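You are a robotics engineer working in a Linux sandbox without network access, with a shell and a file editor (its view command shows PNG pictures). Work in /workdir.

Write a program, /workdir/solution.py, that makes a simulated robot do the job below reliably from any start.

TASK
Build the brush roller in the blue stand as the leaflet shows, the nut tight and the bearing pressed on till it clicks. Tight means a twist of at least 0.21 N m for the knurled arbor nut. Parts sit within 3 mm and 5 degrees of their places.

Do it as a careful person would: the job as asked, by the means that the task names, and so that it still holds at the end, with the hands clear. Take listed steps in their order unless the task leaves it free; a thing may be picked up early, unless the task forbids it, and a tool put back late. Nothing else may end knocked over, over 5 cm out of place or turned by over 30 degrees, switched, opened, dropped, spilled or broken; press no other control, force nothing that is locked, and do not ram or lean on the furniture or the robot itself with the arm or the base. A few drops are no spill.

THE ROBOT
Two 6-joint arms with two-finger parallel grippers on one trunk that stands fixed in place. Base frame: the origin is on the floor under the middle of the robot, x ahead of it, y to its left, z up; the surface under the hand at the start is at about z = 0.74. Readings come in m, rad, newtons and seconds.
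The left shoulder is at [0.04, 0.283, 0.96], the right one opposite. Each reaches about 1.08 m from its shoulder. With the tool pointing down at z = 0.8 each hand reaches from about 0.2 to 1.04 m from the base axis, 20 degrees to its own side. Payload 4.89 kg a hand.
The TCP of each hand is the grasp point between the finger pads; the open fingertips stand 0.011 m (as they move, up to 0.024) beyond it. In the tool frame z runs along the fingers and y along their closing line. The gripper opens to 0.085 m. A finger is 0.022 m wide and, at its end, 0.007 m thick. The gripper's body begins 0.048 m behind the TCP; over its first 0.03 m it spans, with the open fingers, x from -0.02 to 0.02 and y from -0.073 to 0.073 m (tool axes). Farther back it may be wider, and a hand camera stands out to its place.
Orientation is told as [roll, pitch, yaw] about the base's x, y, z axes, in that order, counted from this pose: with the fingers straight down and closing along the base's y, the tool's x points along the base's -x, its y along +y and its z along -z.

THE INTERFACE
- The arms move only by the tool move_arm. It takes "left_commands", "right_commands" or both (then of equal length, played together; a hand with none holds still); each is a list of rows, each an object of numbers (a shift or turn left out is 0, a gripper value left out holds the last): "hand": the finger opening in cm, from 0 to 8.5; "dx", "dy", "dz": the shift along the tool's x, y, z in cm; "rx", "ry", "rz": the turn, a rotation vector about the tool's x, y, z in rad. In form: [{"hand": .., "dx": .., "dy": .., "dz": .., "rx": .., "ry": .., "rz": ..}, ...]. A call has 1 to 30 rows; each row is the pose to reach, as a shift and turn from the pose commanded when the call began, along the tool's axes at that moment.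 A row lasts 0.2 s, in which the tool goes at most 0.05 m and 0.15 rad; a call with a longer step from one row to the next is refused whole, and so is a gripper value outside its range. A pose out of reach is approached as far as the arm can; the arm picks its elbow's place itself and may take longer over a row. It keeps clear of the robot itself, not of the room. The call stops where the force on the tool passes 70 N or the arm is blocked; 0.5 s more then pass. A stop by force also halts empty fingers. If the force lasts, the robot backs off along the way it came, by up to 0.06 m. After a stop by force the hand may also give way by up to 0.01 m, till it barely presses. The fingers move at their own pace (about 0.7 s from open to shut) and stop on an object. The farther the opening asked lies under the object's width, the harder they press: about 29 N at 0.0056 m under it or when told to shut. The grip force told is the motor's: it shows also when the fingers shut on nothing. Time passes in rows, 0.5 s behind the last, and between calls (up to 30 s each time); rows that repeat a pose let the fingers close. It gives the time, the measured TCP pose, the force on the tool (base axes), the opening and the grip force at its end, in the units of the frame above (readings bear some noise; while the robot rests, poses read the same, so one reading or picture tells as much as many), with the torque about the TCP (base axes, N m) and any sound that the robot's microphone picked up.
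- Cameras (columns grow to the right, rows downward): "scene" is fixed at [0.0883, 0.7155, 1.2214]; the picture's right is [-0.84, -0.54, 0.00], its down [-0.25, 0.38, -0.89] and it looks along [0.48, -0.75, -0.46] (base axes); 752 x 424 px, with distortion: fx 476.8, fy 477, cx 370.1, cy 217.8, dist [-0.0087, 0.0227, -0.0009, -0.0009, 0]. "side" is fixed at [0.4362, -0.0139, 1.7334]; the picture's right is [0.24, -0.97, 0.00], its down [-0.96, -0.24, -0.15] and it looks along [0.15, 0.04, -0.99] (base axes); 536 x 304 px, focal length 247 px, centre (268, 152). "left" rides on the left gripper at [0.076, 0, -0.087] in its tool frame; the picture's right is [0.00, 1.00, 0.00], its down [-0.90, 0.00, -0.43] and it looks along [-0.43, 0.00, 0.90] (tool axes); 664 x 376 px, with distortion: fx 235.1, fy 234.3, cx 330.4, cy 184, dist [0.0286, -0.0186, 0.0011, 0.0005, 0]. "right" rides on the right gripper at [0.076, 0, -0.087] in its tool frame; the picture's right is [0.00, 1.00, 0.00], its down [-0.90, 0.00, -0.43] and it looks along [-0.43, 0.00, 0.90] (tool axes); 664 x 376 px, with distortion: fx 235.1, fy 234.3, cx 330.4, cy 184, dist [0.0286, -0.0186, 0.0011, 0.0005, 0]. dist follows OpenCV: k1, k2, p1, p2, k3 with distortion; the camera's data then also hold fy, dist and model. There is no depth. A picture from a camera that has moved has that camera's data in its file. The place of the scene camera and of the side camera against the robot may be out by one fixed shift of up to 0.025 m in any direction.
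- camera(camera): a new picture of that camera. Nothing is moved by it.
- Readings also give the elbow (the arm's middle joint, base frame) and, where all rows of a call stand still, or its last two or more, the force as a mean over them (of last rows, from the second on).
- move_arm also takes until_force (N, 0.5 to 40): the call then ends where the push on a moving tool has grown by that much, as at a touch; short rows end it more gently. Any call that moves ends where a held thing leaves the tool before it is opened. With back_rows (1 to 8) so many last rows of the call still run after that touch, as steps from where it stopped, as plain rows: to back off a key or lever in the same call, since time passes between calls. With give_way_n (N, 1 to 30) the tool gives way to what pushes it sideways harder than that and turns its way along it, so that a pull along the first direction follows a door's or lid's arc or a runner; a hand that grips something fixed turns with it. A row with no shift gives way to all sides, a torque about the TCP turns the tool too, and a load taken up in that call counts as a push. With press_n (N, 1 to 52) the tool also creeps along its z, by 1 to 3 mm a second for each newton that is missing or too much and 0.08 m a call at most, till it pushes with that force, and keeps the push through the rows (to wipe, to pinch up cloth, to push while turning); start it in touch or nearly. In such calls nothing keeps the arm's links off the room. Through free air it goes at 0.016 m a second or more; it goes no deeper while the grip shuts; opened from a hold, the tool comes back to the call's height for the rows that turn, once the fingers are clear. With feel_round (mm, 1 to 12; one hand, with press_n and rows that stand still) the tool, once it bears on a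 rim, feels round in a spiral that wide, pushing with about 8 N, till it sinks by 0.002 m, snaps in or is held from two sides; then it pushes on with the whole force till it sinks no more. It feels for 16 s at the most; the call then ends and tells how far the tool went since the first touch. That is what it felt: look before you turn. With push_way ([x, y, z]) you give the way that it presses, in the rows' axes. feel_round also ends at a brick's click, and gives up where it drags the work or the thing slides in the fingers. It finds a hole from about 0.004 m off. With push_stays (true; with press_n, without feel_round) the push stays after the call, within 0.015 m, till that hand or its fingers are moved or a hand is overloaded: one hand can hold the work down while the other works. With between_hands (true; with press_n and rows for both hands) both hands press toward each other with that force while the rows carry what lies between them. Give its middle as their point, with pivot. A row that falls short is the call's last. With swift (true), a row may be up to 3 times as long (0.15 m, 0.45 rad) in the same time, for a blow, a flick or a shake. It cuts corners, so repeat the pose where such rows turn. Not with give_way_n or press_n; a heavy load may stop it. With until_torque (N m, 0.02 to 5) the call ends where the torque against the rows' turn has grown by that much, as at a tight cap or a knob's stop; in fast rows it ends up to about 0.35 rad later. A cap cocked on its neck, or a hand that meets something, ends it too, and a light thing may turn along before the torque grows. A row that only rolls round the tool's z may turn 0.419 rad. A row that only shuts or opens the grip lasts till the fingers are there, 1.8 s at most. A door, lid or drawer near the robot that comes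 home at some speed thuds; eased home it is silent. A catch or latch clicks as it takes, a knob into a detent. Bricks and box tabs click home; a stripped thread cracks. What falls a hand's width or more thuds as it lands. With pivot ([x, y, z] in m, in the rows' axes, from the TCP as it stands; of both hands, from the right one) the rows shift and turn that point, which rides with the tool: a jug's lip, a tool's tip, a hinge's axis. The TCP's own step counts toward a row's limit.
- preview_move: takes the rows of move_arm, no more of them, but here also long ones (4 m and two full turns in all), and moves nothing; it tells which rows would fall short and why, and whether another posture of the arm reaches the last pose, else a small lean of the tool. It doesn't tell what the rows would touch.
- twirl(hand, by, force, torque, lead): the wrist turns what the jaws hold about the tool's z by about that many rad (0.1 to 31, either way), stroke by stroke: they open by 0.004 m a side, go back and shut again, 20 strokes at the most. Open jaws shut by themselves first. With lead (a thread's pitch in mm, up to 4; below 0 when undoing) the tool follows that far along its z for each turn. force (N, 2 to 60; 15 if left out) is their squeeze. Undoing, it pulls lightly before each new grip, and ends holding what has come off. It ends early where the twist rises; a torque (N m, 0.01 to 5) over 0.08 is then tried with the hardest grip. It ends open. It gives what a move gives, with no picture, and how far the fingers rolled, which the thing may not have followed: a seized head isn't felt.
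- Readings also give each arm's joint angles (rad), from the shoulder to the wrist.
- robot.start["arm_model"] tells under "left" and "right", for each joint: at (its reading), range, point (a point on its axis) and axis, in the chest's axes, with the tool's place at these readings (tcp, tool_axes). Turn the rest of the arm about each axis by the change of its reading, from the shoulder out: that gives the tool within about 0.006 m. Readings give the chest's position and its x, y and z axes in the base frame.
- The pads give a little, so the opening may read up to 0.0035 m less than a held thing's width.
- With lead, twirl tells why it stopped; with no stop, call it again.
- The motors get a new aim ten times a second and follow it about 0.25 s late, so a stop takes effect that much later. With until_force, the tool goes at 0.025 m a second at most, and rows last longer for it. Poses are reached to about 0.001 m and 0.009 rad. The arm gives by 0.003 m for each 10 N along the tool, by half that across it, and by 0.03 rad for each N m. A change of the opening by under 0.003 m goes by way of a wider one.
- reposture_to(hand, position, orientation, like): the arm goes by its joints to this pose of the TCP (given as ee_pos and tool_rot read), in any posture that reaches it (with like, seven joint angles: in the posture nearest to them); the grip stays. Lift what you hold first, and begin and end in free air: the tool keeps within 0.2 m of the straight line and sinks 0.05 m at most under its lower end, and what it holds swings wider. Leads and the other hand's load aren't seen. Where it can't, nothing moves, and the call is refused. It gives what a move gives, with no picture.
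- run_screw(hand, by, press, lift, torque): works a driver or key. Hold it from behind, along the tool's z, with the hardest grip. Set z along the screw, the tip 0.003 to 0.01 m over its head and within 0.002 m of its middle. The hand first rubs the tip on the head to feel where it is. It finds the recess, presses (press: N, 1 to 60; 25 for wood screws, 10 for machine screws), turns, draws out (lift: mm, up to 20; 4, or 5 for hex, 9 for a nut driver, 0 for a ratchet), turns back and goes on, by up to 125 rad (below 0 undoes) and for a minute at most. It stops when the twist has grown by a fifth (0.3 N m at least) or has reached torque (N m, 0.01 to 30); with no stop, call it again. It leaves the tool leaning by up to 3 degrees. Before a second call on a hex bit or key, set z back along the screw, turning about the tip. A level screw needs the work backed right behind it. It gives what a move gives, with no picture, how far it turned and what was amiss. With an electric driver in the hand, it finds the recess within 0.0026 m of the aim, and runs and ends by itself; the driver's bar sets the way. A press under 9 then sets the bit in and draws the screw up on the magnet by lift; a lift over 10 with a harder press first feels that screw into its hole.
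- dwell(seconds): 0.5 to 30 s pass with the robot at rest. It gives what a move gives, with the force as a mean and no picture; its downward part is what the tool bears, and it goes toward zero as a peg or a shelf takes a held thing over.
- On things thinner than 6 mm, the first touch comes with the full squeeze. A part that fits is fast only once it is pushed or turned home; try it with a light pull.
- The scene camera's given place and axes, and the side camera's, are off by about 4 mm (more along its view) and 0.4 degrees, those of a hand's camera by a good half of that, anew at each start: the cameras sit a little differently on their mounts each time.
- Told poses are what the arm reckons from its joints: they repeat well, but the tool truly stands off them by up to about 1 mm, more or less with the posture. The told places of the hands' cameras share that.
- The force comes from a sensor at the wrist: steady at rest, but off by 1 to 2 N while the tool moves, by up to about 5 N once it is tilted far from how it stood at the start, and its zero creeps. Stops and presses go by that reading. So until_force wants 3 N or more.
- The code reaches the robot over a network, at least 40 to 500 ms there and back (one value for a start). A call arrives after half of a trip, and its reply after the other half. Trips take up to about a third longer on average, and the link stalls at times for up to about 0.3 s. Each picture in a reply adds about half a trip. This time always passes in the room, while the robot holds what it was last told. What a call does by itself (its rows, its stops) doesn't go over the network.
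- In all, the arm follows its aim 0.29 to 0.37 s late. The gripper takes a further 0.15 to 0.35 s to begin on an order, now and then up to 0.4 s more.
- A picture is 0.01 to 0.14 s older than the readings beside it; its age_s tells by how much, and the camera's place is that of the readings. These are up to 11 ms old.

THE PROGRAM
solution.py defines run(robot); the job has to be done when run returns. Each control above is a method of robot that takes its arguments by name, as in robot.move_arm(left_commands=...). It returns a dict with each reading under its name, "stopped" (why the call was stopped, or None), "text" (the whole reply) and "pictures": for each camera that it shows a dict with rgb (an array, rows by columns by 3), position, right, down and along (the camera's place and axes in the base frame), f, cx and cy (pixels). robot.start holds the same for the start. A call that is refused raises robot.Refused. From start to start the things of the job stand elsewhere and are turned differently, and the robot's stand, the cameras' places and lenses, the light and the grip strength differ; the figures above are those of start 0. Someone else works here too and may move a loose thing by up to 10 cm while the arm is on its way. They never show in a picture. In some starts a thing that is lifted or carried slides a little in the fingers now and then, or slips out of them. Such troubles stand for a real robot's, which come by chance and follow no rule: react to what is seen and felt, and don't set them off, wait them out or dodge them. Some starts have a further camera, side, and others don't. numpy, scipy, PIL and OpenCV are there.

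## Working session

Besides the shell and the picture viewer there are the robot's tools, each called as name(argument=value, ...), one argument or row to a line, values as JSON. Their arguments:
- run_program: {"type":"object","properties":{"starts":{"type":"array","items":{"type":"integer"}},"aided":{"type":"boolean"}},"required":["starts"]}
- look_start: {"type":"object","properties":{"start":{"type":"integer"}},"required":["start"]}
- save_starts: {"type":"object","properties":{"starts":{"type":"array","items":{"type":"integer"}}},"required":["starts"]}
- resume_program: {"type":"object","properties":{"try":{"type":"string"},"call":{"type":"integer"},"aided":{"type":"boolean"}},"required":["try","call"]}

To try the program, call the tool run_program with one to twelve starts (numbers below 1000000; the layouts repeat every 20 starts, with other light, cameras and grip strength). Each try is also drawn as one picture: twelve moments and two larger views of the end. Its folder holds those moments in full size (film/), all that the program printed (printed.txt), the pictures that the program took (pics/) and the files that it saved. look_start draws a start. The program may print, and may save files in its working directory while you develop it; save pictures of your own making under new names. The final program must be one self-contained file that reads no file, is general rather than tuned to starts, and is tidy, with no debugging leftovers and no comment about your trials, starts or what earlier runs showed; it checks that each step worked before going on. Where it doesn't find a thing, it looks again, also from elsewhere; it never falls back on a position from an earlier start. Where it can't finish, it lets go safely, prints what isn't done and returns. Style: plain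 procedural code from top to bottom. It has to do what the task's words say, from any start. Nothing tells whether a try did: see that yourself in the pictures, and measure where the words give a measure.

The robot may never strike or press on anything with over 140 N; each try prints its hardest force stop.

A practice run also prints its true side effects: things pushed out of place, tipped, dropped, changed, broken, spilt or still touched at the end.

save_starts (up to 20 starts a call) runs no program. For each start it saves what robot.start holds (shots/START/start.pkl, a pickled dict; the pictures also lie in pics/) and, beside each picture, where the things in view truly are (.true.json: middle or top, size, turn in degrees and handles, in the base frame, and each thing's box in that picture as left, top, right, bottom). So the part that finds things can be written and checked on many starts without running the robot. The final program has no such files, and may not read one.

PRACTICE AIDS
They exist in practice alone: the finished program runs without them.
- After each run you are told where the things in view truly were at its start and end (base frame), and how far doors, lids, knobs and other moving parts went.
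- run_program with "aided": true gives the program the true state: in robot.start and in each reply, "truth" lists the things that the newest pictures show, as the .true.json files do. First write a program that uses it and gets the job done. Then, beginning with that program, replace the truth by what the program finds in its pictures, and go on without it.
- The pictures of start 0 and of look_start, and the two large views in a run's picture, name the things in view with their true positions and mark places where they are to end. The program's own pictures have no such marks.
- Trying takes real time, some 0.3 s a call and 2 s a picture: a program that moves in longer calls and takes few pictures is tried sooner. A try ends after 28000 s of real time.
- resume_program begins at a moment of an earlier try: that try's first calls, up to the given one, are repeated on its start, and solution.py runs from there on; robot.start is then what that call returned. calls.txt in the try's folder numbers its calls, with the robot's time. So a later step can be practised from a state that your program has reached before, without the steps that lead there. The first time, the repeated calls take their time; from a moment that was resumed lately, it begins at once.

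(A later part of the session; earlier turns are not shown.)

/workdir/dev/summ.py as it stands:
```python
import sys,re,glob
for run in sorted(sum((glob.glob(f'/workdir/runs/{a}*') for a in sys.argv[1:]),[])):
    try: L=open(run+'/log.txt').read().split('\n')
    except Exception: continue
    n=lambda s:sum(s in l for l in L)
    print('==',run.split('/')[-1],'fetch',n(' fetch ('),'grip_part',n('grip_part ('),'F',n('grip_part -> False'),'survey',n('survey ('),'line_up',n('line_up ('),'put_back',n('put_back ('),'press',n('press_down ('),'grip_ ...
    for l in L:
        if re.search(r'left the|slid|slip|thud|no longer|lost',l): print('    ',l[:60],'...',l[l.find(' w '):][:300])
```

run_program(
  starts=[112,113,114,115,116,117,118,119,120,121,122,123],
  aided=false,
)

```text
start 112: the program ran to its end; ended at 640 s after 312 calls; force stops 0; side effects: none; picture: runs/028_start112/film.png
truly, at the start (base frame, m): arbor middle [0.72, 0.11, 0.839], turned -78.0 degrees; arbor flange middle [0.565, 0.184, 0.745], turned 164.0 degrees; steel wheel brush middle [0.696, -0.313, 0.75], turned -97.0 degrees; spacer ring middle [0.841, 0.041, 0.745], turned 70.0 degrees; brass wheel brush middle [0.796, -0.141, 0.75], turned -98.0 degrees; spacer ring middle [0.715, 0.295, 0.745], turned -86.0 degrees; nylon wheel brush middle [0.501, -0.381, 0.75], turned 74.0 degrees; arbor flange middle [0.797, 0.183, 0.745], turned 131.0 degrees; knurled arbor nut middle [0.86, -0.335, 0.747], turned 75.0 degrees; ball bearing middle [0.504, -0.125, 0.745], turned 169.0 degrees
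truly, at the end (base frame, m): arbor middle [0.65, -0.05, 0.849], turned -90.0 degrees; arbor flange middle [0.65, -0.05, 0.898], turned 158.0 degrees; steel wheel brush middle [0.65, -0.05, 0.819], turned -104.0 degrees; spacer ring middle [0.65, -0.05, 0.835], turned 81.0 degrees; brass wheel brush middle [0.65, -0.05, 0.851], turned -103.0 degrees; spacer ring middle [0.65, -0.05, 0.867], turned -99.0 degrees; nylon wheel brush middle [0.65, -0.05, 0.882], turned 69.0 degrees; arbor flange middle [0.65, -0.05, 0.803], turned 137.0 degrees; knurled arbor nut middle [0.65, -0.05, 0.911], turned 52.0 degrees; ball bearing middle [0.65, -0.05, 0.927], turned 167.0 degrees
The brush roller is built.
sim time 639.5

start 113: the program ran to its end; ended at 698 s after 359 calls; force stops 0; side effects: none; picture: runs/028_start113/film.png
truly, at the start (base frame, m): arbor middle [0.72, 0.26, 0.839], turned -78.0 degrees; arbor flange middle [0.501, 0.236, 0.745], turned -13.0 degrees; steel wheel brush middle [0.839, -0.059, 0.75], turned 136.0 degrees; spacer ring middle [0.571, 0.088, 0.745], turned -179.0 degrees; brass wheel brush middle [0.728, -0.057, 0.75], turned -156.0 degrees; spacer ring middle [0.674, 0.499, 0.745], turned 168.0 degrees; nylon wheel brush middle [0.699, -0.223, 0.75], turned 144.0 degrees; arbor flange middle [0.605, 0.319, 0.745], turned -55.0 degrees; knurled arbor nut middle [0.808, 0.091, 0.747], turned -57.0 degrees; ball bearing middle [0.613, 0.003, 0.745], turned -101.0 degrees
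truly, at the end (base frame, m): arbor middle [0.65, 0.1, 0.849], turned -89.0 degrees; arbor flange middle [0.65, 0.1, 0.803], turned -28.0 degrees; steel wheel brush middle [0.65, 0.1, 0.819], turned 122.0 degrees; spacer ring middle [0.65, 0.1, 0.835], turned 157.0 degrees; brass wheel brush middle [0.65, 0.1, 0.851], turned -169.0 degrees; spacer ring middle [0.65, 0.1, 0.867], turned 150.0 degrees; nylon wheel brush middle [0.65, 0.1, 0.882], turned 125.0 degrees; arbor flange middle [0.65, 0.1, 0.898], turned -74.0 degrees; knurled arbor nut middle [0.65, 0.1, 0.911], turned -98.0 degrees; ball bearing middle [0.65, 0.1, 0.927], turned -172.0 degrees
The brush roller is built.
sim time 697.5

start 114: the program ran to its end; ended at 684 s after 348 calls; force stops 0; side effects: none; picture: runs/028_start114/film.png
truly, at the start (base frame, m): arbor middle [0.72, 0.26, 0.839], turned -78.0 degrees; arbor flange middle [0.541, 0.128, 0.745], turned -121.0 degrees; steel wheel brush middle [0.805, 0.134, 0.75], turned 41.0 degrees; spacer ring middle [0.572, 0.222, 0.745], turned -76.0 degrees; brass wheel brush middle [0.547, -0.01, 0.75], turned 78.0 degrees; spacer ring middle [0.733, 0.184, 0.745], turned -17.0 degrees; nylon wheel brush middle [0.592, -0.209, 0.75], turned -92.0 degrees; arbor flange middle [0.628, 0.429, 0.745], turned -35.0 degrees; knurled arbor nut middle [0.769, -0.309, 0.747], turned 35.0 degrees; ball bearing middle [0.83, -0.079, 0.745], turned 55.0 degrees
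truly, at the end (base frame, m): arbor middle [0.65, 0.1, 0.849], turned -89.0 degrees; arbor flange middle [0.65, 0.1, 0.803], turned -126.0 degrees; steel wheel brush middle [0.65, 0.1, 0.819], turned 34.0 degrees; spacer ring middle [0.65, 0.1, 0.835], turned -88.0 degrees; brass wheel brush middle [0.65, 0.1, 0.851], turned 66.0 degrees; spacer ring middle [0.65, 0.1, 0.867], turned 74.0 degrees; nylon wheel brush middle [0.65, 0.1, 0.882], turned -113.0 degrees; arbor flange middle [0.65, 0.1, 0.898], turned -52.0 degrees; knurled arbor nut middle [0.65, 0.1, 0.911], turned -1.0 degrees; ball bearing middle [0.65, 0.1, 0.927], turned 58.0 degrees
The brush roller is built.
sim time 683.5

start 115: the program ran to its end; ended at 726 s after 420 calls; force stops 0; side effects: none; picture: runs/028_start115/film.png
truly, at the start (base frame, m): arbor middle [0.67, 0.21, 0.839], turned -78.0 degrees; arbor flange middle [0.568, 0.189, 0.745], turned 102.0 degrees; steel wheel brush middle [0.474, 0.031, 0.75], turned 145.0 degrees; spacer ring middle [0.629, 0.155, 0.745], turned -176.0 degrees; brass wheel brush middle [0.612, -0.154, 0.75], turned -17.0 degrees; spacer ring middle [0.441, 0.104, 0.745], turned -101.0 degrees; nylon wheel brush middle [0.528, -0.224, 0.75], turned -169.0 degrees; arbor flange middle [0.784, 0.022, 0.745], turned 91.0 degrees; knurled arbor nut middle [0.725, -0.322, 0.747], turned 129.0 degrees; ball bearing middle [0.513, -0.062, 0.745], turned -159.0 degrees
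truly, at the end (base frame, m): arbor middle [0.6, 0.05, 0.849], turned -92.0 degrees; arbor flange middle [0.6, 0.05, 0.803], turned 106.0 degrees; steel wheel brush middle [0.6, 0.05, 0.819], turned 139.0 degrees; spacer ring middle [0.6, 0.05, 0.835], turned -69.0 degrees; brass wheel brush middle [0.6, 0.05, 0.851], turned -28.0 degrees; spacer ring middle [0.6, 0.05, 0.867], turned -120.0 degrees; nylon wheel brush middle [0.6, 0.05, 0.882], turned 174.0 degrees; arbor flange middle [0.6, 0.05, 0.898], turned 77.0 degrees; knurled arbor nut middle [0.6, 0.05, 0.911], turned 106.0 degrees; ball bearing middle [0.6, 0.05, 0.927], turned -164.0 degrees
The brush roller is built.
sim time 725.7

start 116: the program ran to its end; ended at 832 s after 445 calls; force stops 0; side effects: none; picture: runs/028_start116/film.png
truly, at the start (base frame, m): arbor middle [0.72, 0.16, 0.839], turned -78.0 degrees; arbor flange middle [0.801, 0.1, 0.745], turned 90.0 degrees; steel wheel brush middle [0.55, -0.102, 0.75], turned 153.0 degrees; spacer ring middle [0.551, 0.265, 0.745], turned -139.0 degrees; brass wheel brush middle [0.79, 0.018, 0.75], turned 142.0 degrees; spacer ring middle [0.598, 0.163, 0.745], turned 88.0 degrees; nylon wheel brush middle [0.794, -0.168, 0.75], turned 37.0 degrees; arbor flange middle [0.775, 0.271, 0.745], turned -76.0 degrees; knurled arbor nut middle [0.713, -0.207, 0.747], turned 120.0 degrees; ball bearing middle [0.582, -0.296, 0.745], turned 91.0 degrees
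truly, at the end (base frame, m): arbor middle [0.65, 0.0, 0.849], turned -89.0 degrees; arbor flange middle [0.65, 0.0, 0.803], turned 57.0 degrees; steel wheel brush middle [0.65, 0.0, 0.819], turned 141.0 degrees; spacer ring middle [0.65, 0.0, 0.867], turned -147.0 degrees; brass wheel brush middle [0.65, 0.0, 0.851], turned 160.0 degrees; spacer ring middle [0.65, 0.0, 0.835], turned 62.0 degrees; nylon wheel brush middle [0.65, 0.0, 0.882], turned 21.0 degrees; arbor flange middle [0.65, 0.0, 0.898], turned -92.0 degrees; knurled arbor nut middle [0.65, 0.0, 0.911], turned -44.0 degrees; ball bearing middle [0.65, 0.0, 0.927], turned 92.0 degrees
The brush roller is built.
sim time 831.7

start 117: the program ran to its end; ended at 608 s after 328 calls; force stops 0; side effects: none; picture: runs/028_start117/film.png
truly, at the start (base frame, m): arbor middle [0.67, 0.21, 0.839], turned -78.0 degrees; arbor flange middle [0.752, 0.076, 0.745], turned -163.0 degrees; steel wheel brush middle [0.575, -0.165, 0.75], turned -165.0 degrees; spacer ring middle [0.497, 0.218, 0.745], turned 119.0 degrees; brass wheel brush middle [0.723, -0.211, 0.75], turned 70.0 degrees; spacer ring middle [0.548, 0.381, 0.745], turned -137.0 degrees; nylon wheel brush middle [0.742, -0.038, 0.75], turned 136.0 degrees; arbor flange middle [0.465, 0.052, 0.745], turned 65.0 degrees; knurled arbor nut middle [0.483, -0.064, 0.747], turned 10.0 degrees; ball bearing middle [0.554, -0.347, 0.745], turned 31.0 degrees; leaflet middle [0.949, 0.038, 0.873], turned -87.0 degrees
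truly, at the end (base frame, m): arbor middle [0.6, 0.05, 0.849], turned -88.0 degrees; arbor flange middle [0.6, 0.05, 0.898], turned -165.0 degrees; steel wheel brush middle [0.6, 0.05, 0.819], turned -167.0 degrees; spacer ring middle [0.6, 0.05, 0.835], turned 115.0 degrees; brass wheel brush middle [0.6, 0.05, 0.851], turned 70.0 degrees; spacer ring middle [0.6, 0.05, 0.867], turned -135.0 degrees; nylon wheel brush middle [0.6, 0.05, 0.882], turned 134.0 degrees; arbor flange middle [0.6, 0.05, 0.803], turned 67.0 degrees; knurled arbor nut middle [0.6, 0.05, 0.911], turned -5.0 degrees; ball bearing middle [0.6, 0.05, 0.927], turned 33.0 degrees
The brush roller is built.
sim time 607.8

start 118: the program ran to its end; ended at 729 s after 402 calls; force stops 0; side effects: none; picture: runs/028_start118/film.png
truly, at the start (base frame, m): arbor middle [0.67, 0.26, 0.839], turned -78.0 degrees; arbor flange middle [0.527, 0.279, 0.745], turned -109.0 degrees; steel wheel brush middle [0.755, 0.001, 0.75], turned 137.0 degrees; spacer ring middle [0.741, 0.193, 0.745], turned -169.0 degrees; brass wheel brush middle [0.375, -0.047, 0.75], turned -58.0 degrees; spacer ring middle [0.57, 0.46, 0.745], turned 171.0 degrees; nylon wheel brush middle [0.679, -0.169, 0.75], turned -173.0 degrees; arbor flange middle [0.646, 0.401, 0.745], turned 11.0 degrees; knurled arbor nut middle [0.641, -0.278, 0.747], turned 174.0 degrees; ball bearing middle [0.787, -0.141, 0.745], turned 173.0 degrees
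truly, at the end (base frame, m): arbor middle [0.6, 0.1, 0.849], turned -178.0 degrees; arbor flange middle [0.6, 0.1, 0.803], turned -110.0 degrees; steel wheel brush middle [0.6, 0.1, 0.819], turned -173.0 degrees; spacer ring middle [0.6, 0.1, 0.835], turned -169.0 degrees; brass wheel brush middle [0.6, 0.1, 0.851], turned -66.0 degrees; spacer ring middle [0.6, 0.1, 0.867], turned 147.0 degrees; nylon wheel brush middle [0.6, 0.1, 0.882], turned 170.0 degrees; arbor flange middle [0.6, 0.1, 0.898], turned -7.0 degrees; knurled arbor nut middle [0.6, 0.1, 0.911], turned 135.0 degrees; ball bearing middle [0.6, 0.1, 0.927], turned 173.0 degrees
The brush roller is built.
sim time 728.9

start 119: the program ran to its end; ended at 660 s after 375 calls; force stops 0; side effects: none; picture: runs/028_start119/film.png
truly, at the start (base frame, m): arbor middle [0.67, 0.31, 0.839], turned -78.0 degrees; arbor flange middle [0.499, 0.48, 0.745], turned -168.0 degrees; steel wheel brush middle [0.75, -0.064, 0.75], turned 99.0 degrees; spacer ring middle [0.658, 0.399, 0.745], turned 58.0 degrees; brass wheel brush middle [0.462, -0.224, 0.75], turned 92.0 degrees; spacer ring middle [0.603, 0.52, 0.745], turned -78.0 degrees; nylon wheel brush middle [0.754, 0.155, 0.75], turned 131.0 degrees; arbor flange middle [0.512, 0.214, 0.745], turned 82.0 degrees; knurled arbor nut middle [0.556, -0.307, 0.747], turned 31.0 degrees; ball bearing middle [0.594, 0.017, 0.745], turned 38.0 degrees; leaflet middle [0.96, 0.21, 0.873], turned -97.0 degrees
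truly, at the end (base frame, m): arbor middle [0.6, 0.15, 0.849], turned -88.0 degrees; arbor flange middle [0.6, 0.15, 0.898], turned -174.0 degrees; steel wheel brush middle [0.6, 0.15, 0.819], turned 96.0 degrees; spacer ring middle [0.6, 0.15, 0.835], turned 53.0 degrees; brass wheel brush middle [0.6, 0.15, 0.851], turned 79.0 degrees; spacer ring middle [0.6, 0.15, 0.867], turned -81.0 degrees; nylon wheel brush middle [0.6, 0.15, 0.882], turned 122.0 degrees; arbor flange middle [0.6, 0.15, 0.803], turned 77.0 degrees; knurled arbor nut middle [0.6, 0.15, 0.911], turned 21.0 degrees; ball bearing middle [0.6, 0.15, 0.927], turned 42.0 degrees
The brush roller is built.
sim time 659.7

start 120: the program ran to its end; ended at 537 s after 309 calls; force stops 0; side effects: none; picture: runs/028_start120/film.png
truly, at the start (base frame, m): arbor middle [0.67, 0.21, 0.839], turned -78.0 degrees; arbor flange middle [0.587, 0.321, 0.745], turned 175.0 degrees; steel wheel brush middle [0.459, -0.085, 0.75], turned -46.0 degrees; spacer ring middle [0.551, 0.213, 0.745], turned 32.0 degrees; brass wheel brush middle [0.736, 0.058, 0.75], turned 14.0 degrees; spacer ring middle [0.657, 0.39, 0.745], turned 173.0 degrees; nylon wheel brush middle [0.614, -0.145, 0.75], turned 33.0 degrees; arbor flange middle [0.488, 0.407, 0.745], turned -37.0 degrees; knurled arbor nut middle [0.566, -0.219, 0.747], turned -105.0 degrees; ball bearing middle [0.689, -0.024, 0.745], turned -164.0 degrees; supply carton middle [1.025, -0.46, 0.79], turned -94.0 degrees
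truly, at the end (base frame, m): arbor middle [0.6, 0.05, 0.849], turned -88.0 degrees; arbor flange middle [0.6, 0.05, 0.803], turned 176.0 degrees; steel wheel brush middle [0.6, 0.05, 0.819], turned -51.0 degrees; spacer ring middle [0.6, 0.05, 0.835], turned 36.0 degrees; brass wheel brush middle [0.6, 0.05, 0.851], turned 52.0 degrees; spacer ring middle [0.6, 0.05, 0.867], turned 167.0 degrees; nylon wheel brush middle [0.6, 0.05, 0.882], turned 26.0 degrees; arbor flange middle [0.6, 0.05, 0.898], turned -43.0 degrees; knurled arbor nut middle [0.6, 0.05, 0.911], turned -134.0 degrees; ball bearing middle [0.6, 0.05, 0.927], turned 179.0 degrees
The brush roller is built.
sim time 537.0

start 121: the program ran to its end; ended at 557 s after 304 calls; force stops 0; side effects: none; picture: runs/028_start121/film.png
truly, at the start (base frame, m): arbor middle [0.72, 0.26, 0.839], turned -78.0 degrees; arbor flange middle [0.743, 0.405, 0.745], turned -168.0 degrees; steel wheel brush middle [0.799, 0.131, 0.75], turned -57.0 degrees; spacer ring middle [0.586, 0.242, 0.745], turned -49.0 degrees; brass wheel brush middle [0.537, -0.182, 0.75], turned 35.0 degrees; spacer ring middle [0.759, 0.207, 0.745], turned 90.0 degrees; nylon wheel brush middle [0.717, -0.243, 0.75], turned 152.0 degrees; arbor flange middle [0.491, 0.193, 0.745], turned -28.0 degrees; knurled arbor nut middle [0.688, -0.082, 0.747], turned 77.0 degrees; ball bearing middle [0.617, 0.011, 0.745], turned 93.0 degrees
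truly, at the end (base frame, m): arbor middle [0.65, 0.1, 0.849], turned -89.0 degrees; arbor flange middle [0.65, 0.1, 0.898], turned -173.0 degrees; steel wheel brush middle [0.65, 0.1, 0.819], turned -56.0 degrees; spacer ring middle [0.65, 0.1, 0.835], turned -43.0 degrees; brass wheel brush middle [0.65, 0.1, 0.851], turned 29.0 degrees; spacer ring middle [0.65, 0.1, 0.867], turned 129.0 degrees; nylon wheel brush middle [0.65, 0.1, 0.882], turned 148.0 degrees; arbor flange middle [0.65, 0.1, 0.803], turned -25.0 degrees; knurled arbor nut middle [0.65, 0.1, 0.911], turned 55.0 degrees; ball bearing middle [0.65, 0.1, 0.927], turned 3.0 degrees
The brush roller is built.
sim time 556.7

start 122: the program ran to its end; ended at 654 s after 352 calls; force stops 0; side effects: none; picture: runs/028_start122/film.png
truly, at the start (base frame, m): arbor middle [0.72, 0.26, 0.839], turned -78.0 degrees; arbor flange middle [0.751, 0.037, 0.745], turned -100.0 degrees; steel wheel brush middle [0.733, -0.201, 0.75], turned 20.0 degrees; spacer ring middle [0.821, 0.497, 0.745], turned -85.0 degrees; brass wheel brush middle [0.589, -0.031, 0.75], turned 21.0 degrees; spacer ring middle [0.811, 0.177, 0.745], turned -129.0 degrees; nylon wheel brush middle [0.625, -0.251, 0.75], turned 110.0 degrees; arbor flange middle [0.501, 0.017, 0.745], turned -65.0 degrees; knurled arbor nut middle [0.763, -0.108, 0.747], turned -54.0 degrees; ball bearing middle [0.52, -0.126, 0.745], turned -136.0 degrees
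truly, at the end (base frame, m): arbor middle [0.65, 0.1, 0.849], turned -89.0 degrees; arbor flange middle [0.65, 0.1, 0.898], turned -131.0 degrees; steel wheel brush middle [0.65, 0.1, 0.819], turned 15.0 degrees; spacer ring middle [0.65, 0.1, 0.867], turned -88.0 degrees; brass wheel brush middle [0.65, 0.1, 0.851], turned 12.0 degrees; spacer ring middle [0.65, 0.1, 0.835], turned -137.0 degrees; nylon wheel brush middle [0.65, 0.1, 0.882], turned 103.0 degrees; arbor flange middle [0.65, 0.1, 0.803], turned -67.0 degrees; knurled arbor nut middle [0.65, 0.1, 0.911], turned -80.0 degrees; ball bearing middle [0.65, 0.1, 0.927], turned -137.0 degrees
The brush roller is built.
sim time 654.1

start 123: the program ran to its end; ended at 572 s after 311 calls; force stops 0; side effects: none; picture: runs/028_start123/film.png
truly, at the start (base frame, m): arbor middle [0.67, 0.21, 0.839], turned -78.0 degrees; arbor flange middle [0.451, 0.173, 0.745], turned 88.0 degrees; steel wheel brush middle [0.646, -0.219, 0.75], turned 69.0 degrees; spacer ring middle [0.559, 0.253, 0.745], turned 158.0 degrees; brass wheel brush middle [0.57, -0.116, 0.75], turned 49.0 degrees; spacer ring middle [0.847, 0.23, 0.745], turned -86.0 degrees; nylon wheel brush middle [0.531, 0.14, 0.75], turned -103.0 degrees; arbor flange middle [0.576, 0.484, 0.745], turned 55.0 degrees; knurled arbor nut middle [0.777, -0.086, 0.747], turned -66.0 degrees; ball bearing middle [0.679, -0.087, 0.745], turned 21.0 degrees; leaflet middle [0.936, -0.034, 0.873], turned -84.0 degrees
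truly, at the end (base frame, m): arbor middle [0.6, 0.05, 0.849], turned -92.0 degrees; arbor flange middle [0.6, 0.05, 0.803], turned 71.0 degrees; steel wheel brush middle [0.6, 0.05, 0.819], turned 63.0 degrees; spacer ring middle [0.6, 0.05, 0.835], turned 157.0 degrees; brass wheel brush middle [0.6, 0.05, 0.851], turned 47.0 degrees; spacer ring middle [0.6, 0.05, 0.867], turned -24.0 degrees; nylon wheel brush middle [0.6, 0.05, 0.882], turned -85.0 degrees; arbor flange middle [0.6, 0.05, 0.898], turned 45.0 degrees; knurled arbor nut middle [0.6, 0.05, 0.911], turned -95.0 degrees; ball bearing middle [0.6, 0.05, 0.927], turned 21.0 degrees
The brush roller is built.
sim time 572.1
```

```bash
cd /workdir && python3 dev/summ.py 028 | cut -c1-330
```

```text
== 028_start112 fetch 10 grip_part 10 F 0 survey 1 line_up 10 put_back 0 press 1 grip_arbor 1 sink 1 feel 0 nut ['True'] conf []
      258.1        #130 move_ r [ 794.7 -141.2  985.2] [ 0.2 -0.2 ...  w 45.2 1.5  heard: thud
      259.2        #131 move_ r [ 794.7 -141.   985.3] [ 0.2 -0.2 ...  w 0.0 33.0  stopped in row 2 (right hand): the held thing left the tool; the commanded pose is now the measured one
== 028_start113 fetch 9 grip_part 10 F 1 survey 1 line_up 9 put_back 0 press 1 grip_arbor 1 sink 1 feel 0 nut ['True'] conf []
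== 028_start114 fetch 9 grip_part 9 F 0 survey 1 line_up 9 put_back 0 press 0 grip_arbor 1 sink 1 feel 0 nut ['True'] conf []
== 028_start115 fetch 12 grip_part 12 F 0 survey 3 line_up 12 put_back 0 press 1 grip_arbor 2 sink 1 feel 0 nut ['True'] conf []
       79.5      #49 move_ l [667.6 209.5 967.5] [ 0.  -0.1 -0.1] ...  w 0.0 16.8  stopped in row 7 (left hand): the held thing left the tool; the commanded pose is now the measured one
      180.8        #103 move_ l [645.2  50.  989.5] [0.3 0.2 0.3] ...  w 0.0 15.6  heard: thud | stopped in row 5 (left hand): the held thing left the tool; the commanded pose is now the measured one
      409.5        #231 move_ l [783.7  22.5 943.9] [ 0.   0.  -2 ...  w 0.0 15.3  stopped in row 7 (left hand): the held thing left the tool; the commanded pose is now the measured one
      459.3          #262 move_ r [ 725.4 -323.   952.1] [-0.2 -0 ...  w 0.0 16.6  stopped in row 7 (right hand): the held thing left the tool; the commanded pose is now the measured one
== 028_start116 fetch 10 grip_part 10 F 0 survey 6 line_up 10 put_back 0 press 1 grip_arbor 1 sink 1 feel 0 nut ['True'] conf []
      336.8        #189 move_ l [775.  272.4 953.6] [-0.3 -0.3 -1 ...  w 0.0 20.9  stopped in row 7 (left hand): the held thing left the tool; the commanded pose is now the measured one
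== 028_start117 fetch 9 grip_part 9 F 0 survey 3 line_up 9 put_back 0 press 1 grip_arbor 2 sink 1 feel 0 nut ['True'] conf []
== 028_start118 fetch 9 grip_part 9 F 0 survey 1 line_up 9 put_back 0 press 1 grip_arbor 1 sink 2 feel 0 nut ['True'] conf []
== 028_start119 fetch 10 grip_part 11 F 1 survey 3 line_up 10 put_back 0 press 1 grip_arbor 2 sink 1 feel 0 nut ['True'] conf []
       85.3      #53 move_ l [667.8 291.4 985.7] [ 0.1 -0.1  0. ] ...  w 0.0 27.4  stopped in row 8 (left hand): the held thing left the tool; the commanded pose is now the measured one
      215.7        #124 move_ r [750.9 -64.  941.1] [0.1 0.1 0.4] ...  w 0.0 24.4  stopped in row 7 (right hand): the held thing left the tool; the commanded pose is now the measured one
== 028_start120 fetch 9 grip_part 9 F 0 survey 1 line_up 9 put_back 0 press 1 grip_arbor 1 sink 1 feel 0 nut ['True'] conf []
== 028_start121 fetch 9 grip_part 9 F 0 survey 1 line_up 9 put_back 0 press 1 grip_arbor 1 sink 1 feel 0 nut ['True'] conf []
== 028_start122 fetch 9 grip_part 9 F 0 survey 1 line_up 9 put_back 0 press 1 grip_arbor 1 sink 1 feel 0 nut ['True'] conf []
== 028_start123 fetch 9 grip_part 10 F 1 survey 1 line_up 9 put_back 0 press 1 grip_arbor 1 sink 1 feel 0 nut ['True'] conf []
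```

View /workdir/runs/028_start116/film.png

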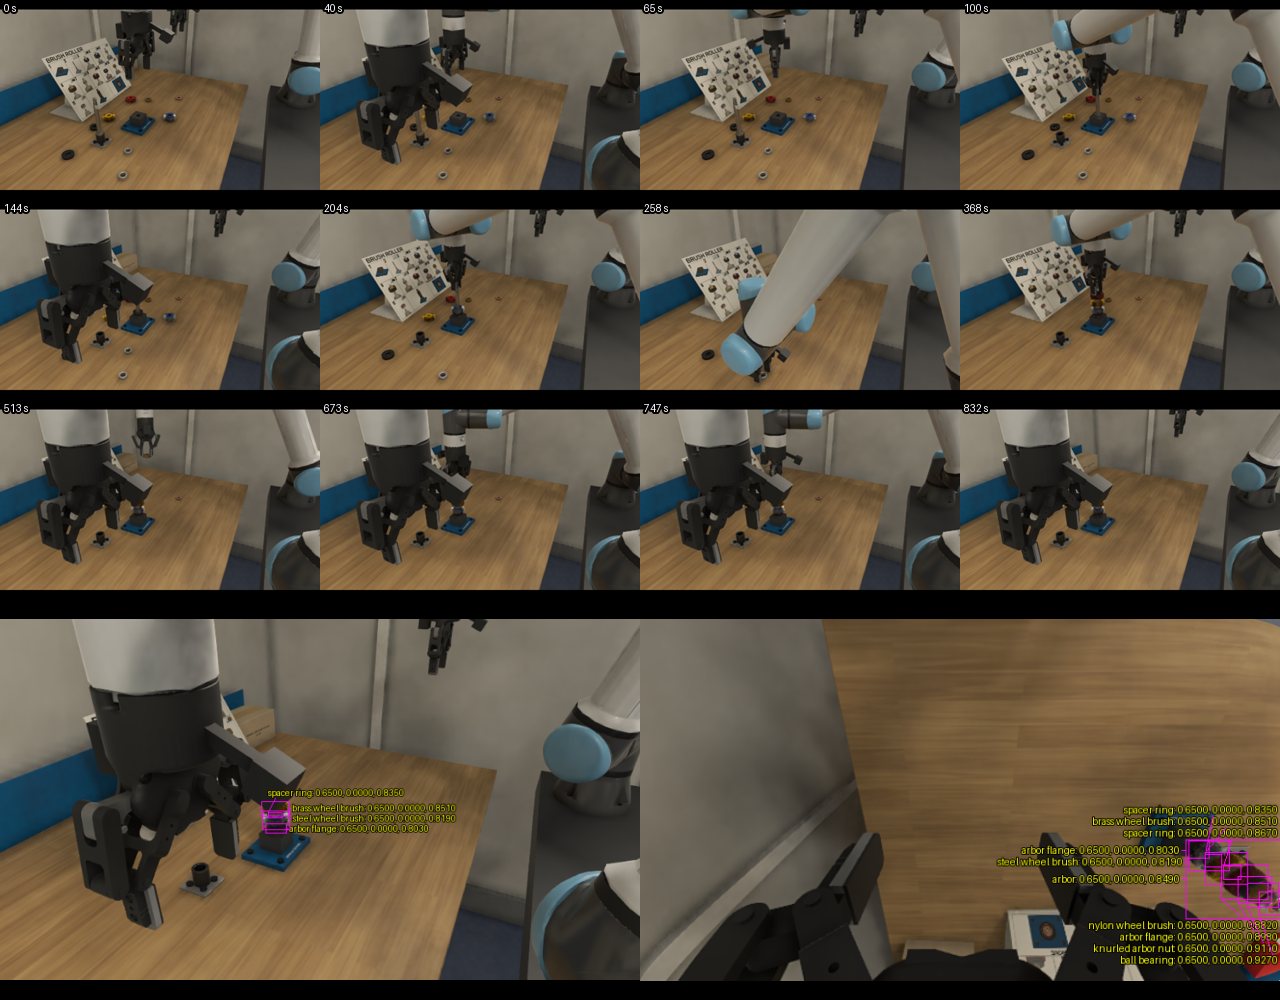

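```bash
cd /workdir && grep -n -E "rescue|lay_flat|find_askew|odd_spots|lay_aside|grip_part|roomiest|fetch|survey \(" runs/028_start116/log.txt | cut -c1-200 | sed -n 20,50p; echo; grep -n "set_arbor" -A75 runs/028_start117/log.txt | cut -c1-220 | head -90
```

```text
301: 262.1      grip_part -> True
302: 262.1    fetch -> left
328: 281.0    fetch (nylon brush)
334: 290.1      grip_part (right nylon brush[ 793.  -168.3  761. ]2.8)
346: 300.3      grip_part -> True
347: 300.3    fetch -> right
373: 318.1    fetch (flange)
379: 326.8      grip_part (left flange[775.  271.7 750.7]0.5)
391: 336.8      grip_part -> True
392: 336.8    fetch -> left
402: 341.6    fetch (flange)
407: 346.8      grip_part (left flange[773.3 271.3 750.7]0.5)
419: 357.0      grip_part -> True
420: 357.0    fetch -> left
446: 371.9      fetch (nut)
451: 378.0        survey (((0.5 -0.22 1.06 0) (0.74 -0.2 1.06 0.2) (0.5 0.28 1.06 0) (0.74 0.28 1.06 0.2)))
466: 391.4        survey (((0.62 -0.38 1 0) (0.76 -0.05 1 0.2) (0.52 -0.03 1 0) (0.52 0.15 1 0) (0.78 0.15 1 0.2) (0.66 0.44 1 0)))
492: 427.9        survey (((0.36 -0.25 1.02 0) (0.8 -0.35 1.02 0.3) (0.64 -0.12 1.02 0) (0.64 0.1 1.02 0) (0.8 0.4 1.02 0.3) (0.36 0.25 1.02 0)))
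517: 462.0        odd_spots (nut (. . . . . . . . . . . . . . . .)) -> ([ 712. -198.  752.] [672.  48. 752.] [980. 142. 752.] [738. 134. 752.] [604.   2. 752.] [694. 136. 752.])
518: 462.0        rescue (nut ([ 712. -198.  752.] [672.  48. 752.] [980. 142. 752.] [738. 134. 752.] [604.   2. 752.] [694. 136. 752.]) 1.5)
519: 462.0          survey (((0.732 -0.268 0.985 0) (0.832 -0.268 0.985 0) (0.832 -0.128 0.985 0) (0.732 -0.128 0.985 0)))
529: 472.0          find_askew ((. . . .) nut) -> (3.664 [ 711.6 -207.4  747.1] [159.1 -79.6 984. ])
530: 472.0          lay_flat (nut [ 711.6 -207.4  747.1] [159.1 -79.6 984. ])
532: 485.6            roomiest_grip (nut [ 711.6 -207.4  747.1]) -> ([ 713.1 -209.5  764.4] R[180.    8.6 -53. ] 0.06389)
540: 512.5            lay_aside (right nut ([-0.  -0.  17.6] R[180.   0. 180.]))
551: 537.9          lay_flat -> True
555: 539.1        survey (((0.5 -0.22 1.06 0) (0.74 -0.2 1.06 0.2) (0.5 0.28 1.06 0) (0.74 0.28 1.06 0.2)))
575: 562.7        grip_part (right nut[ 465.7 -450.3  754. ]4.7)
587: 572.3        grip_part -> True
588: 572.3      fetch -> right
736: 791.2      fetch (bearing)

59:  54.5  set_arbor ()
60-  54.5    grip_arbor (left [669.  210.3 748. ])
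61-  54.5      confirm_arbor ([669.  210.3 748. ])
62-  61.2        #39 move_ l [599.1  51.3 985.3] [   0.     0.3 -148.5] F [0.  0.1 0. ] Tz 0.0 w 85.1 0.1  
63-  63.4        #40 move_ l [599.2  51.3 985.1] [ 0.4 -0.1  0.3] F [0.4 0.7 0.1] Tz 0.0 w 85.1 0.0  
64-  65.1        #41 move_ l [668.9 210.5 984.6] [-0.1  0.   0.2] F [0.1 0.4 0.1] Tz -0.01 w 85.1 0.1  
65-  65.1        #42 PIC left
66-  65.1        fit ((.) arbor) -> ([668.  210.3 748. ] R[0. 0. 0.] 3.661)
67-  65.1      confirm_arbor -> [668.  210.3 748. ]
68-  66.8      #43 move_ l [669.  210.4 984.6] [-0.1  0.   0.1] F [ 0.3  0.2 -0.2] Tz -0.01 w 45.2 0.1  
69-  68.0      #44 move_ l [667.6 210.4 964.7] [-0.1  0.   0.2] F [0.1 0.1 0.4] Tz 0.01 w 45.2 0.0  
70-  71.7      #45 move_ l [667.9 210.2 894.7] [-0.1  0.   0.2] F [0.1 0.4 0.8] Tz 0.02 w 45.2 0.1 {'until_force': 6} 
71-  71.7      #46 PIC left
72-  71.7      fit ((.) arbor) -> ([667.2 210.6 750.8] R[0. 0. 0.] 4.815)
73-  73.0      #47 move_ l [667.9 210.1 898. ] [-0.1  0.   0.2] F [ 0.   0.2 -0.1] Tz 0.0 w 45.2 0.1  
74-  75.0      #48 move_ l [667.9 210.1 898.1] [-0.1  0.   0.1] F [ 0.   0.2 -0.1] Tz 0.0 w 15.5 32.1  
75-  77.1      #49 move_ l [667.5 210.3 967.6] [-0.1  0.   0.2] F [-0.3  0.2 -2.4] Tz -0.01 w 11.6 31.9  
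76-  77.1    grip_arbor -> False
77-  77.1    set_down (left)
78-  78.0      #50 move_ l [667.2 210.3 984.8] [-0.1  0.   0.1] F [-0.2  0.3 -2.6] Tz -0.01 w 11.6 32.3  
79-  79.2      #51 move_ l [667.2 210.3 984.9] [-0.1  0.   0.1] F [-0.3  0.3 -2.7] Tz -0.02 w 11.6 31.7  
80-  80.5      #52 move_ l [667.2 210.3 984.8] [-0.1  0.   0.2] F [-0.1  0.2 -3. ] Tz -0.01 w 11.6 31.8  
81-  84.0      #53 move_ l [668.3 209.8 939.1] [-0.1  0.   0.2] F [ 0.6  0.1 -1.7] Tz 0.0 w 11.6 31.8 {'until_force': 5} stopped in row 14 (left hand): the force on the tool changed by as much as was asked; the commanded
82-  85.5      #54 move_ l [668.4 209.8 939.2] [-0.1  0.   0.1] F [0.5 0.4 0.2] Tz 0.0 w 25.1 0.1  
83-  86.6      #55 move_ l [667.9 210.  984.9] [-0.1  0.   0.2] F [0.  0.  0.1] Tz -0.02 w 25.1 0.1  
84-  88.7      #56 move_ l [668.  210.  984.8] [-0.1  0.   0.2] F [ 0.1  0.3 -0.4] Tz -0.01 w 85.1 0.1  
85-  88.7    find_arbor (left)
86-  90.3      #57 move_ l [ 667.8  210.3 1080.4] [-0.1  0.   0.2] F [0.  0.3 0.3] Tz 0.0 w 85.1 0.1  
87-  90.3      survey (((0.658 0.11 1.08 0) (0.758 0.11 1.08 0) (0.758 0.31 1.08 0) (0.658 0.31 1.08 0)))
88-  91.8        #58 move_ l [ 657.5  110.1 1079.9] [ 0.   0.  -0.3] F [0.3 0.3 0. ] Tz 0.0 w 85.1 0.1  
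89-  91.8        #59 PIC left
90-  93.5        #60 move_ l [ 757.8  110.3 1079.4] [-0.1  0.1 -0.3] F [0.2 0.5 0.2] Tz 0.0 w 85.1 0.1  
91-  93.5        #61 PIC left
92-  95.6        #62 move_ l [ 758.4  309.7 1080.5] [-0.1  0.  -0.3] F [ 0.1  0.  -0.1] Tz 0.0 w 85.1 0.1  
93-  95.6        #63 PIC left
94-  97.3        #64 move_ l [ 657.7  310.1 1080.3] [-0.1  0.  -0.3] F [ 0.4  0.2 -0.1] Tz 0.0 w 85.1 0.1  
95-  97.3        #65 PIC left
96-  97.3      survey -> (. . . .)
97-  97.3      find_standing_arbor ((. . . .) [ 668.   210.  1080.1]) -> ([669.3 210.2 743.4] None)
98-  97.3      take_in () -> (steel brush[ 575.3 -165.   761. ]0.3 spacer[546.  381.3 750.7]0.4 bearing[ 555.3 -349.3  750. ]0.4 flange[751.   77.7 750.7]0.4 nylon brush[742.3 -36.7 761. ]0.8 brass brush[ 724. -211.  761
99-  97.3      take_in () -> (flange[751.7  77.  750.7]0.4 brass brush[ 724. -212.  761.]0.7 nylon brush[742.  -37.7 761. ]0.7)
100-  97.3      take_in () -> (flange[752.   76.  750.7]0.4 nylon brush[742.  -38.3 761. ]0.9)
101-  97.3      take_in () -> (spacer[546.  381.7 750.7]0.1 flange[752.   77.  750.7]0.2 steel brush[ 575.3 -165.7  761. ]0.3 nylon brush[742.3 -37.3 761. ]0.9)
102-  97.3      survey (((0.6593 0.1502 1.04 0) (0.7593 0.1502 1.04 0) (0.7593 0.2702 1.04 0) (0.6593 0.2702 1.04 0)))
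103- 114.6        #66 move_ l [ 659.4  149.7 1039.9] [ 0.  -0.1  0.2] F [0.5 0.8 0.1] Tz 0.0 w 85.1 0.1  
104- 114.6        #67 PIC left
105- 116.3        #68 move_ l [ 760.   150.4 1039.7] [0.1 0.  0.1] F [0.  0.1 0.4] Tz 0.0 w 85.1 0.1  
106- 116.3        #69 PIC left
107- 118.0        #70 move_ l [ 759.3  270.4 1040.1] [ 0.  -0.1  0.1] F [-0.1  0.   0.2] Tz -0.01 w 85.1 0.1  
108- 118.0        #71 PIC left
109- 119.6        #72 move_ l [ 659.6  270.1 1039.1] [ 0.1 -0.1  0.1] F [0.4 0.1 0.2] Tz 0.0 w 85.1 0.1  
110- 119.6        #73 PIC left
111- 119.6      survey -> (. . . .)
112- 119.6      find_standing_arbor ((. . . .) [669.3 210.2 743.4]) -> ([669.3 210.  751. ] None)
113- 119.6      take_in () -> (flange[751.3  77.7 750.7]0.3 spacer[546.  381.3 750.7]0.4 steel brush[ 575.3 -165.3  761. ]0.5 nylon brush[742.7 -37.  761. ]0.8 brass brush[ 724.3 -211.3  761. ]1.3)
114- 119.6      take_in () -> (flange[751.7  77.  750.7]0.3 nylon brush[742. -38. 761.]0.4 brass brush[ 723.7 -212.3  761. ]0.8)
115- 119.6      take_in () -> (flange[751.7  76.3 750.7]0.4 nylon brush[742.  -38.3 761. ]0.9)
116- 119.6      take_in () -> (spacer[546.  381.3 750.7]0.1 flange[751.7  76.7 750.7]0.2 steel brush[ 575.3 -165.7  761. ]0.3 nylon brush[742. -38. 761.]0.9)
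117- 119.6    find_arbor -> ([669.3 210.  751. ] None)
118- 119.6    grip_arbor (left [669.3 210.  751. ])
119- 119.6      confirm_arbor ([669.3 210.  751. ])
120- 135.1        #74 move_ l [669.4 210.1 987.8] [0.1 0.  0.1] F [0.3 0.  0.1] Tz 0.01 w 85.1 0.0  
121- 135.1        #75 PIC left
122- 135.1        fit ((.) arbor) -> ([669.  210.3 751. ] R[0. 0. 0.] 4.06)
123- 135.1      confirm_arbor -> [669.  210.3 751. ]
124- 136.8      #76 move_ l [669.4 210.3 987.9] [0.1 0.  0.1] F [ 0.5  0.3 -0.1] Tz 0.01 w 45.2 0.0  
125- 137.9      #77 move_ l [668.8 210.  968.2] [ 0.1 -0.1  0.1] F [-0.3  0.3  0. ] Tz 0.02 w 45.2 0.1  
126- 141.9      #78 move_ l [668.7 210.  898.3] [0.1 0.  0.1] F [ 0.5  0.2 -0.3] Tz 0.01 w 45.2 0.0 {'until_force': 6} 
127- 141.9      #79 PIC left
128- 141.9      fit ((.) arbor) -> ([668.7 210.4 750.2] R[0. 0. 0.] 4.678)
129- 143.3      #80 move_ l [668.7 209.9 897.1] [0.1 0.  0.1] F [ 0.1  0.4 -0.1] Tz 0.01 w 45.2 0.1  
130- 145.0      #81 move_ l [668.6 209.9 897. ] [0.1 0.  0.1] F [0.  0.6 0.1] Tz 0.01 w 15.5 31.5  
131- 147.1      #82 move_ l [668.6 210.3 967.3] [0.1 0.  0.1] F [ 0.1 -0.1 -2.5] Tz -0.01 w 15.5 32.3  
132- 147.1    grip_arbor -> True
133- 147.1    seat_arbor (left)
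134- 148.4      #83 move_ l [668.4 210.3 962. ] [0.1 0.  0.1] F [ 0.1  0.7 -2.1] Tz 0.01 w 15.5 32.0  
```

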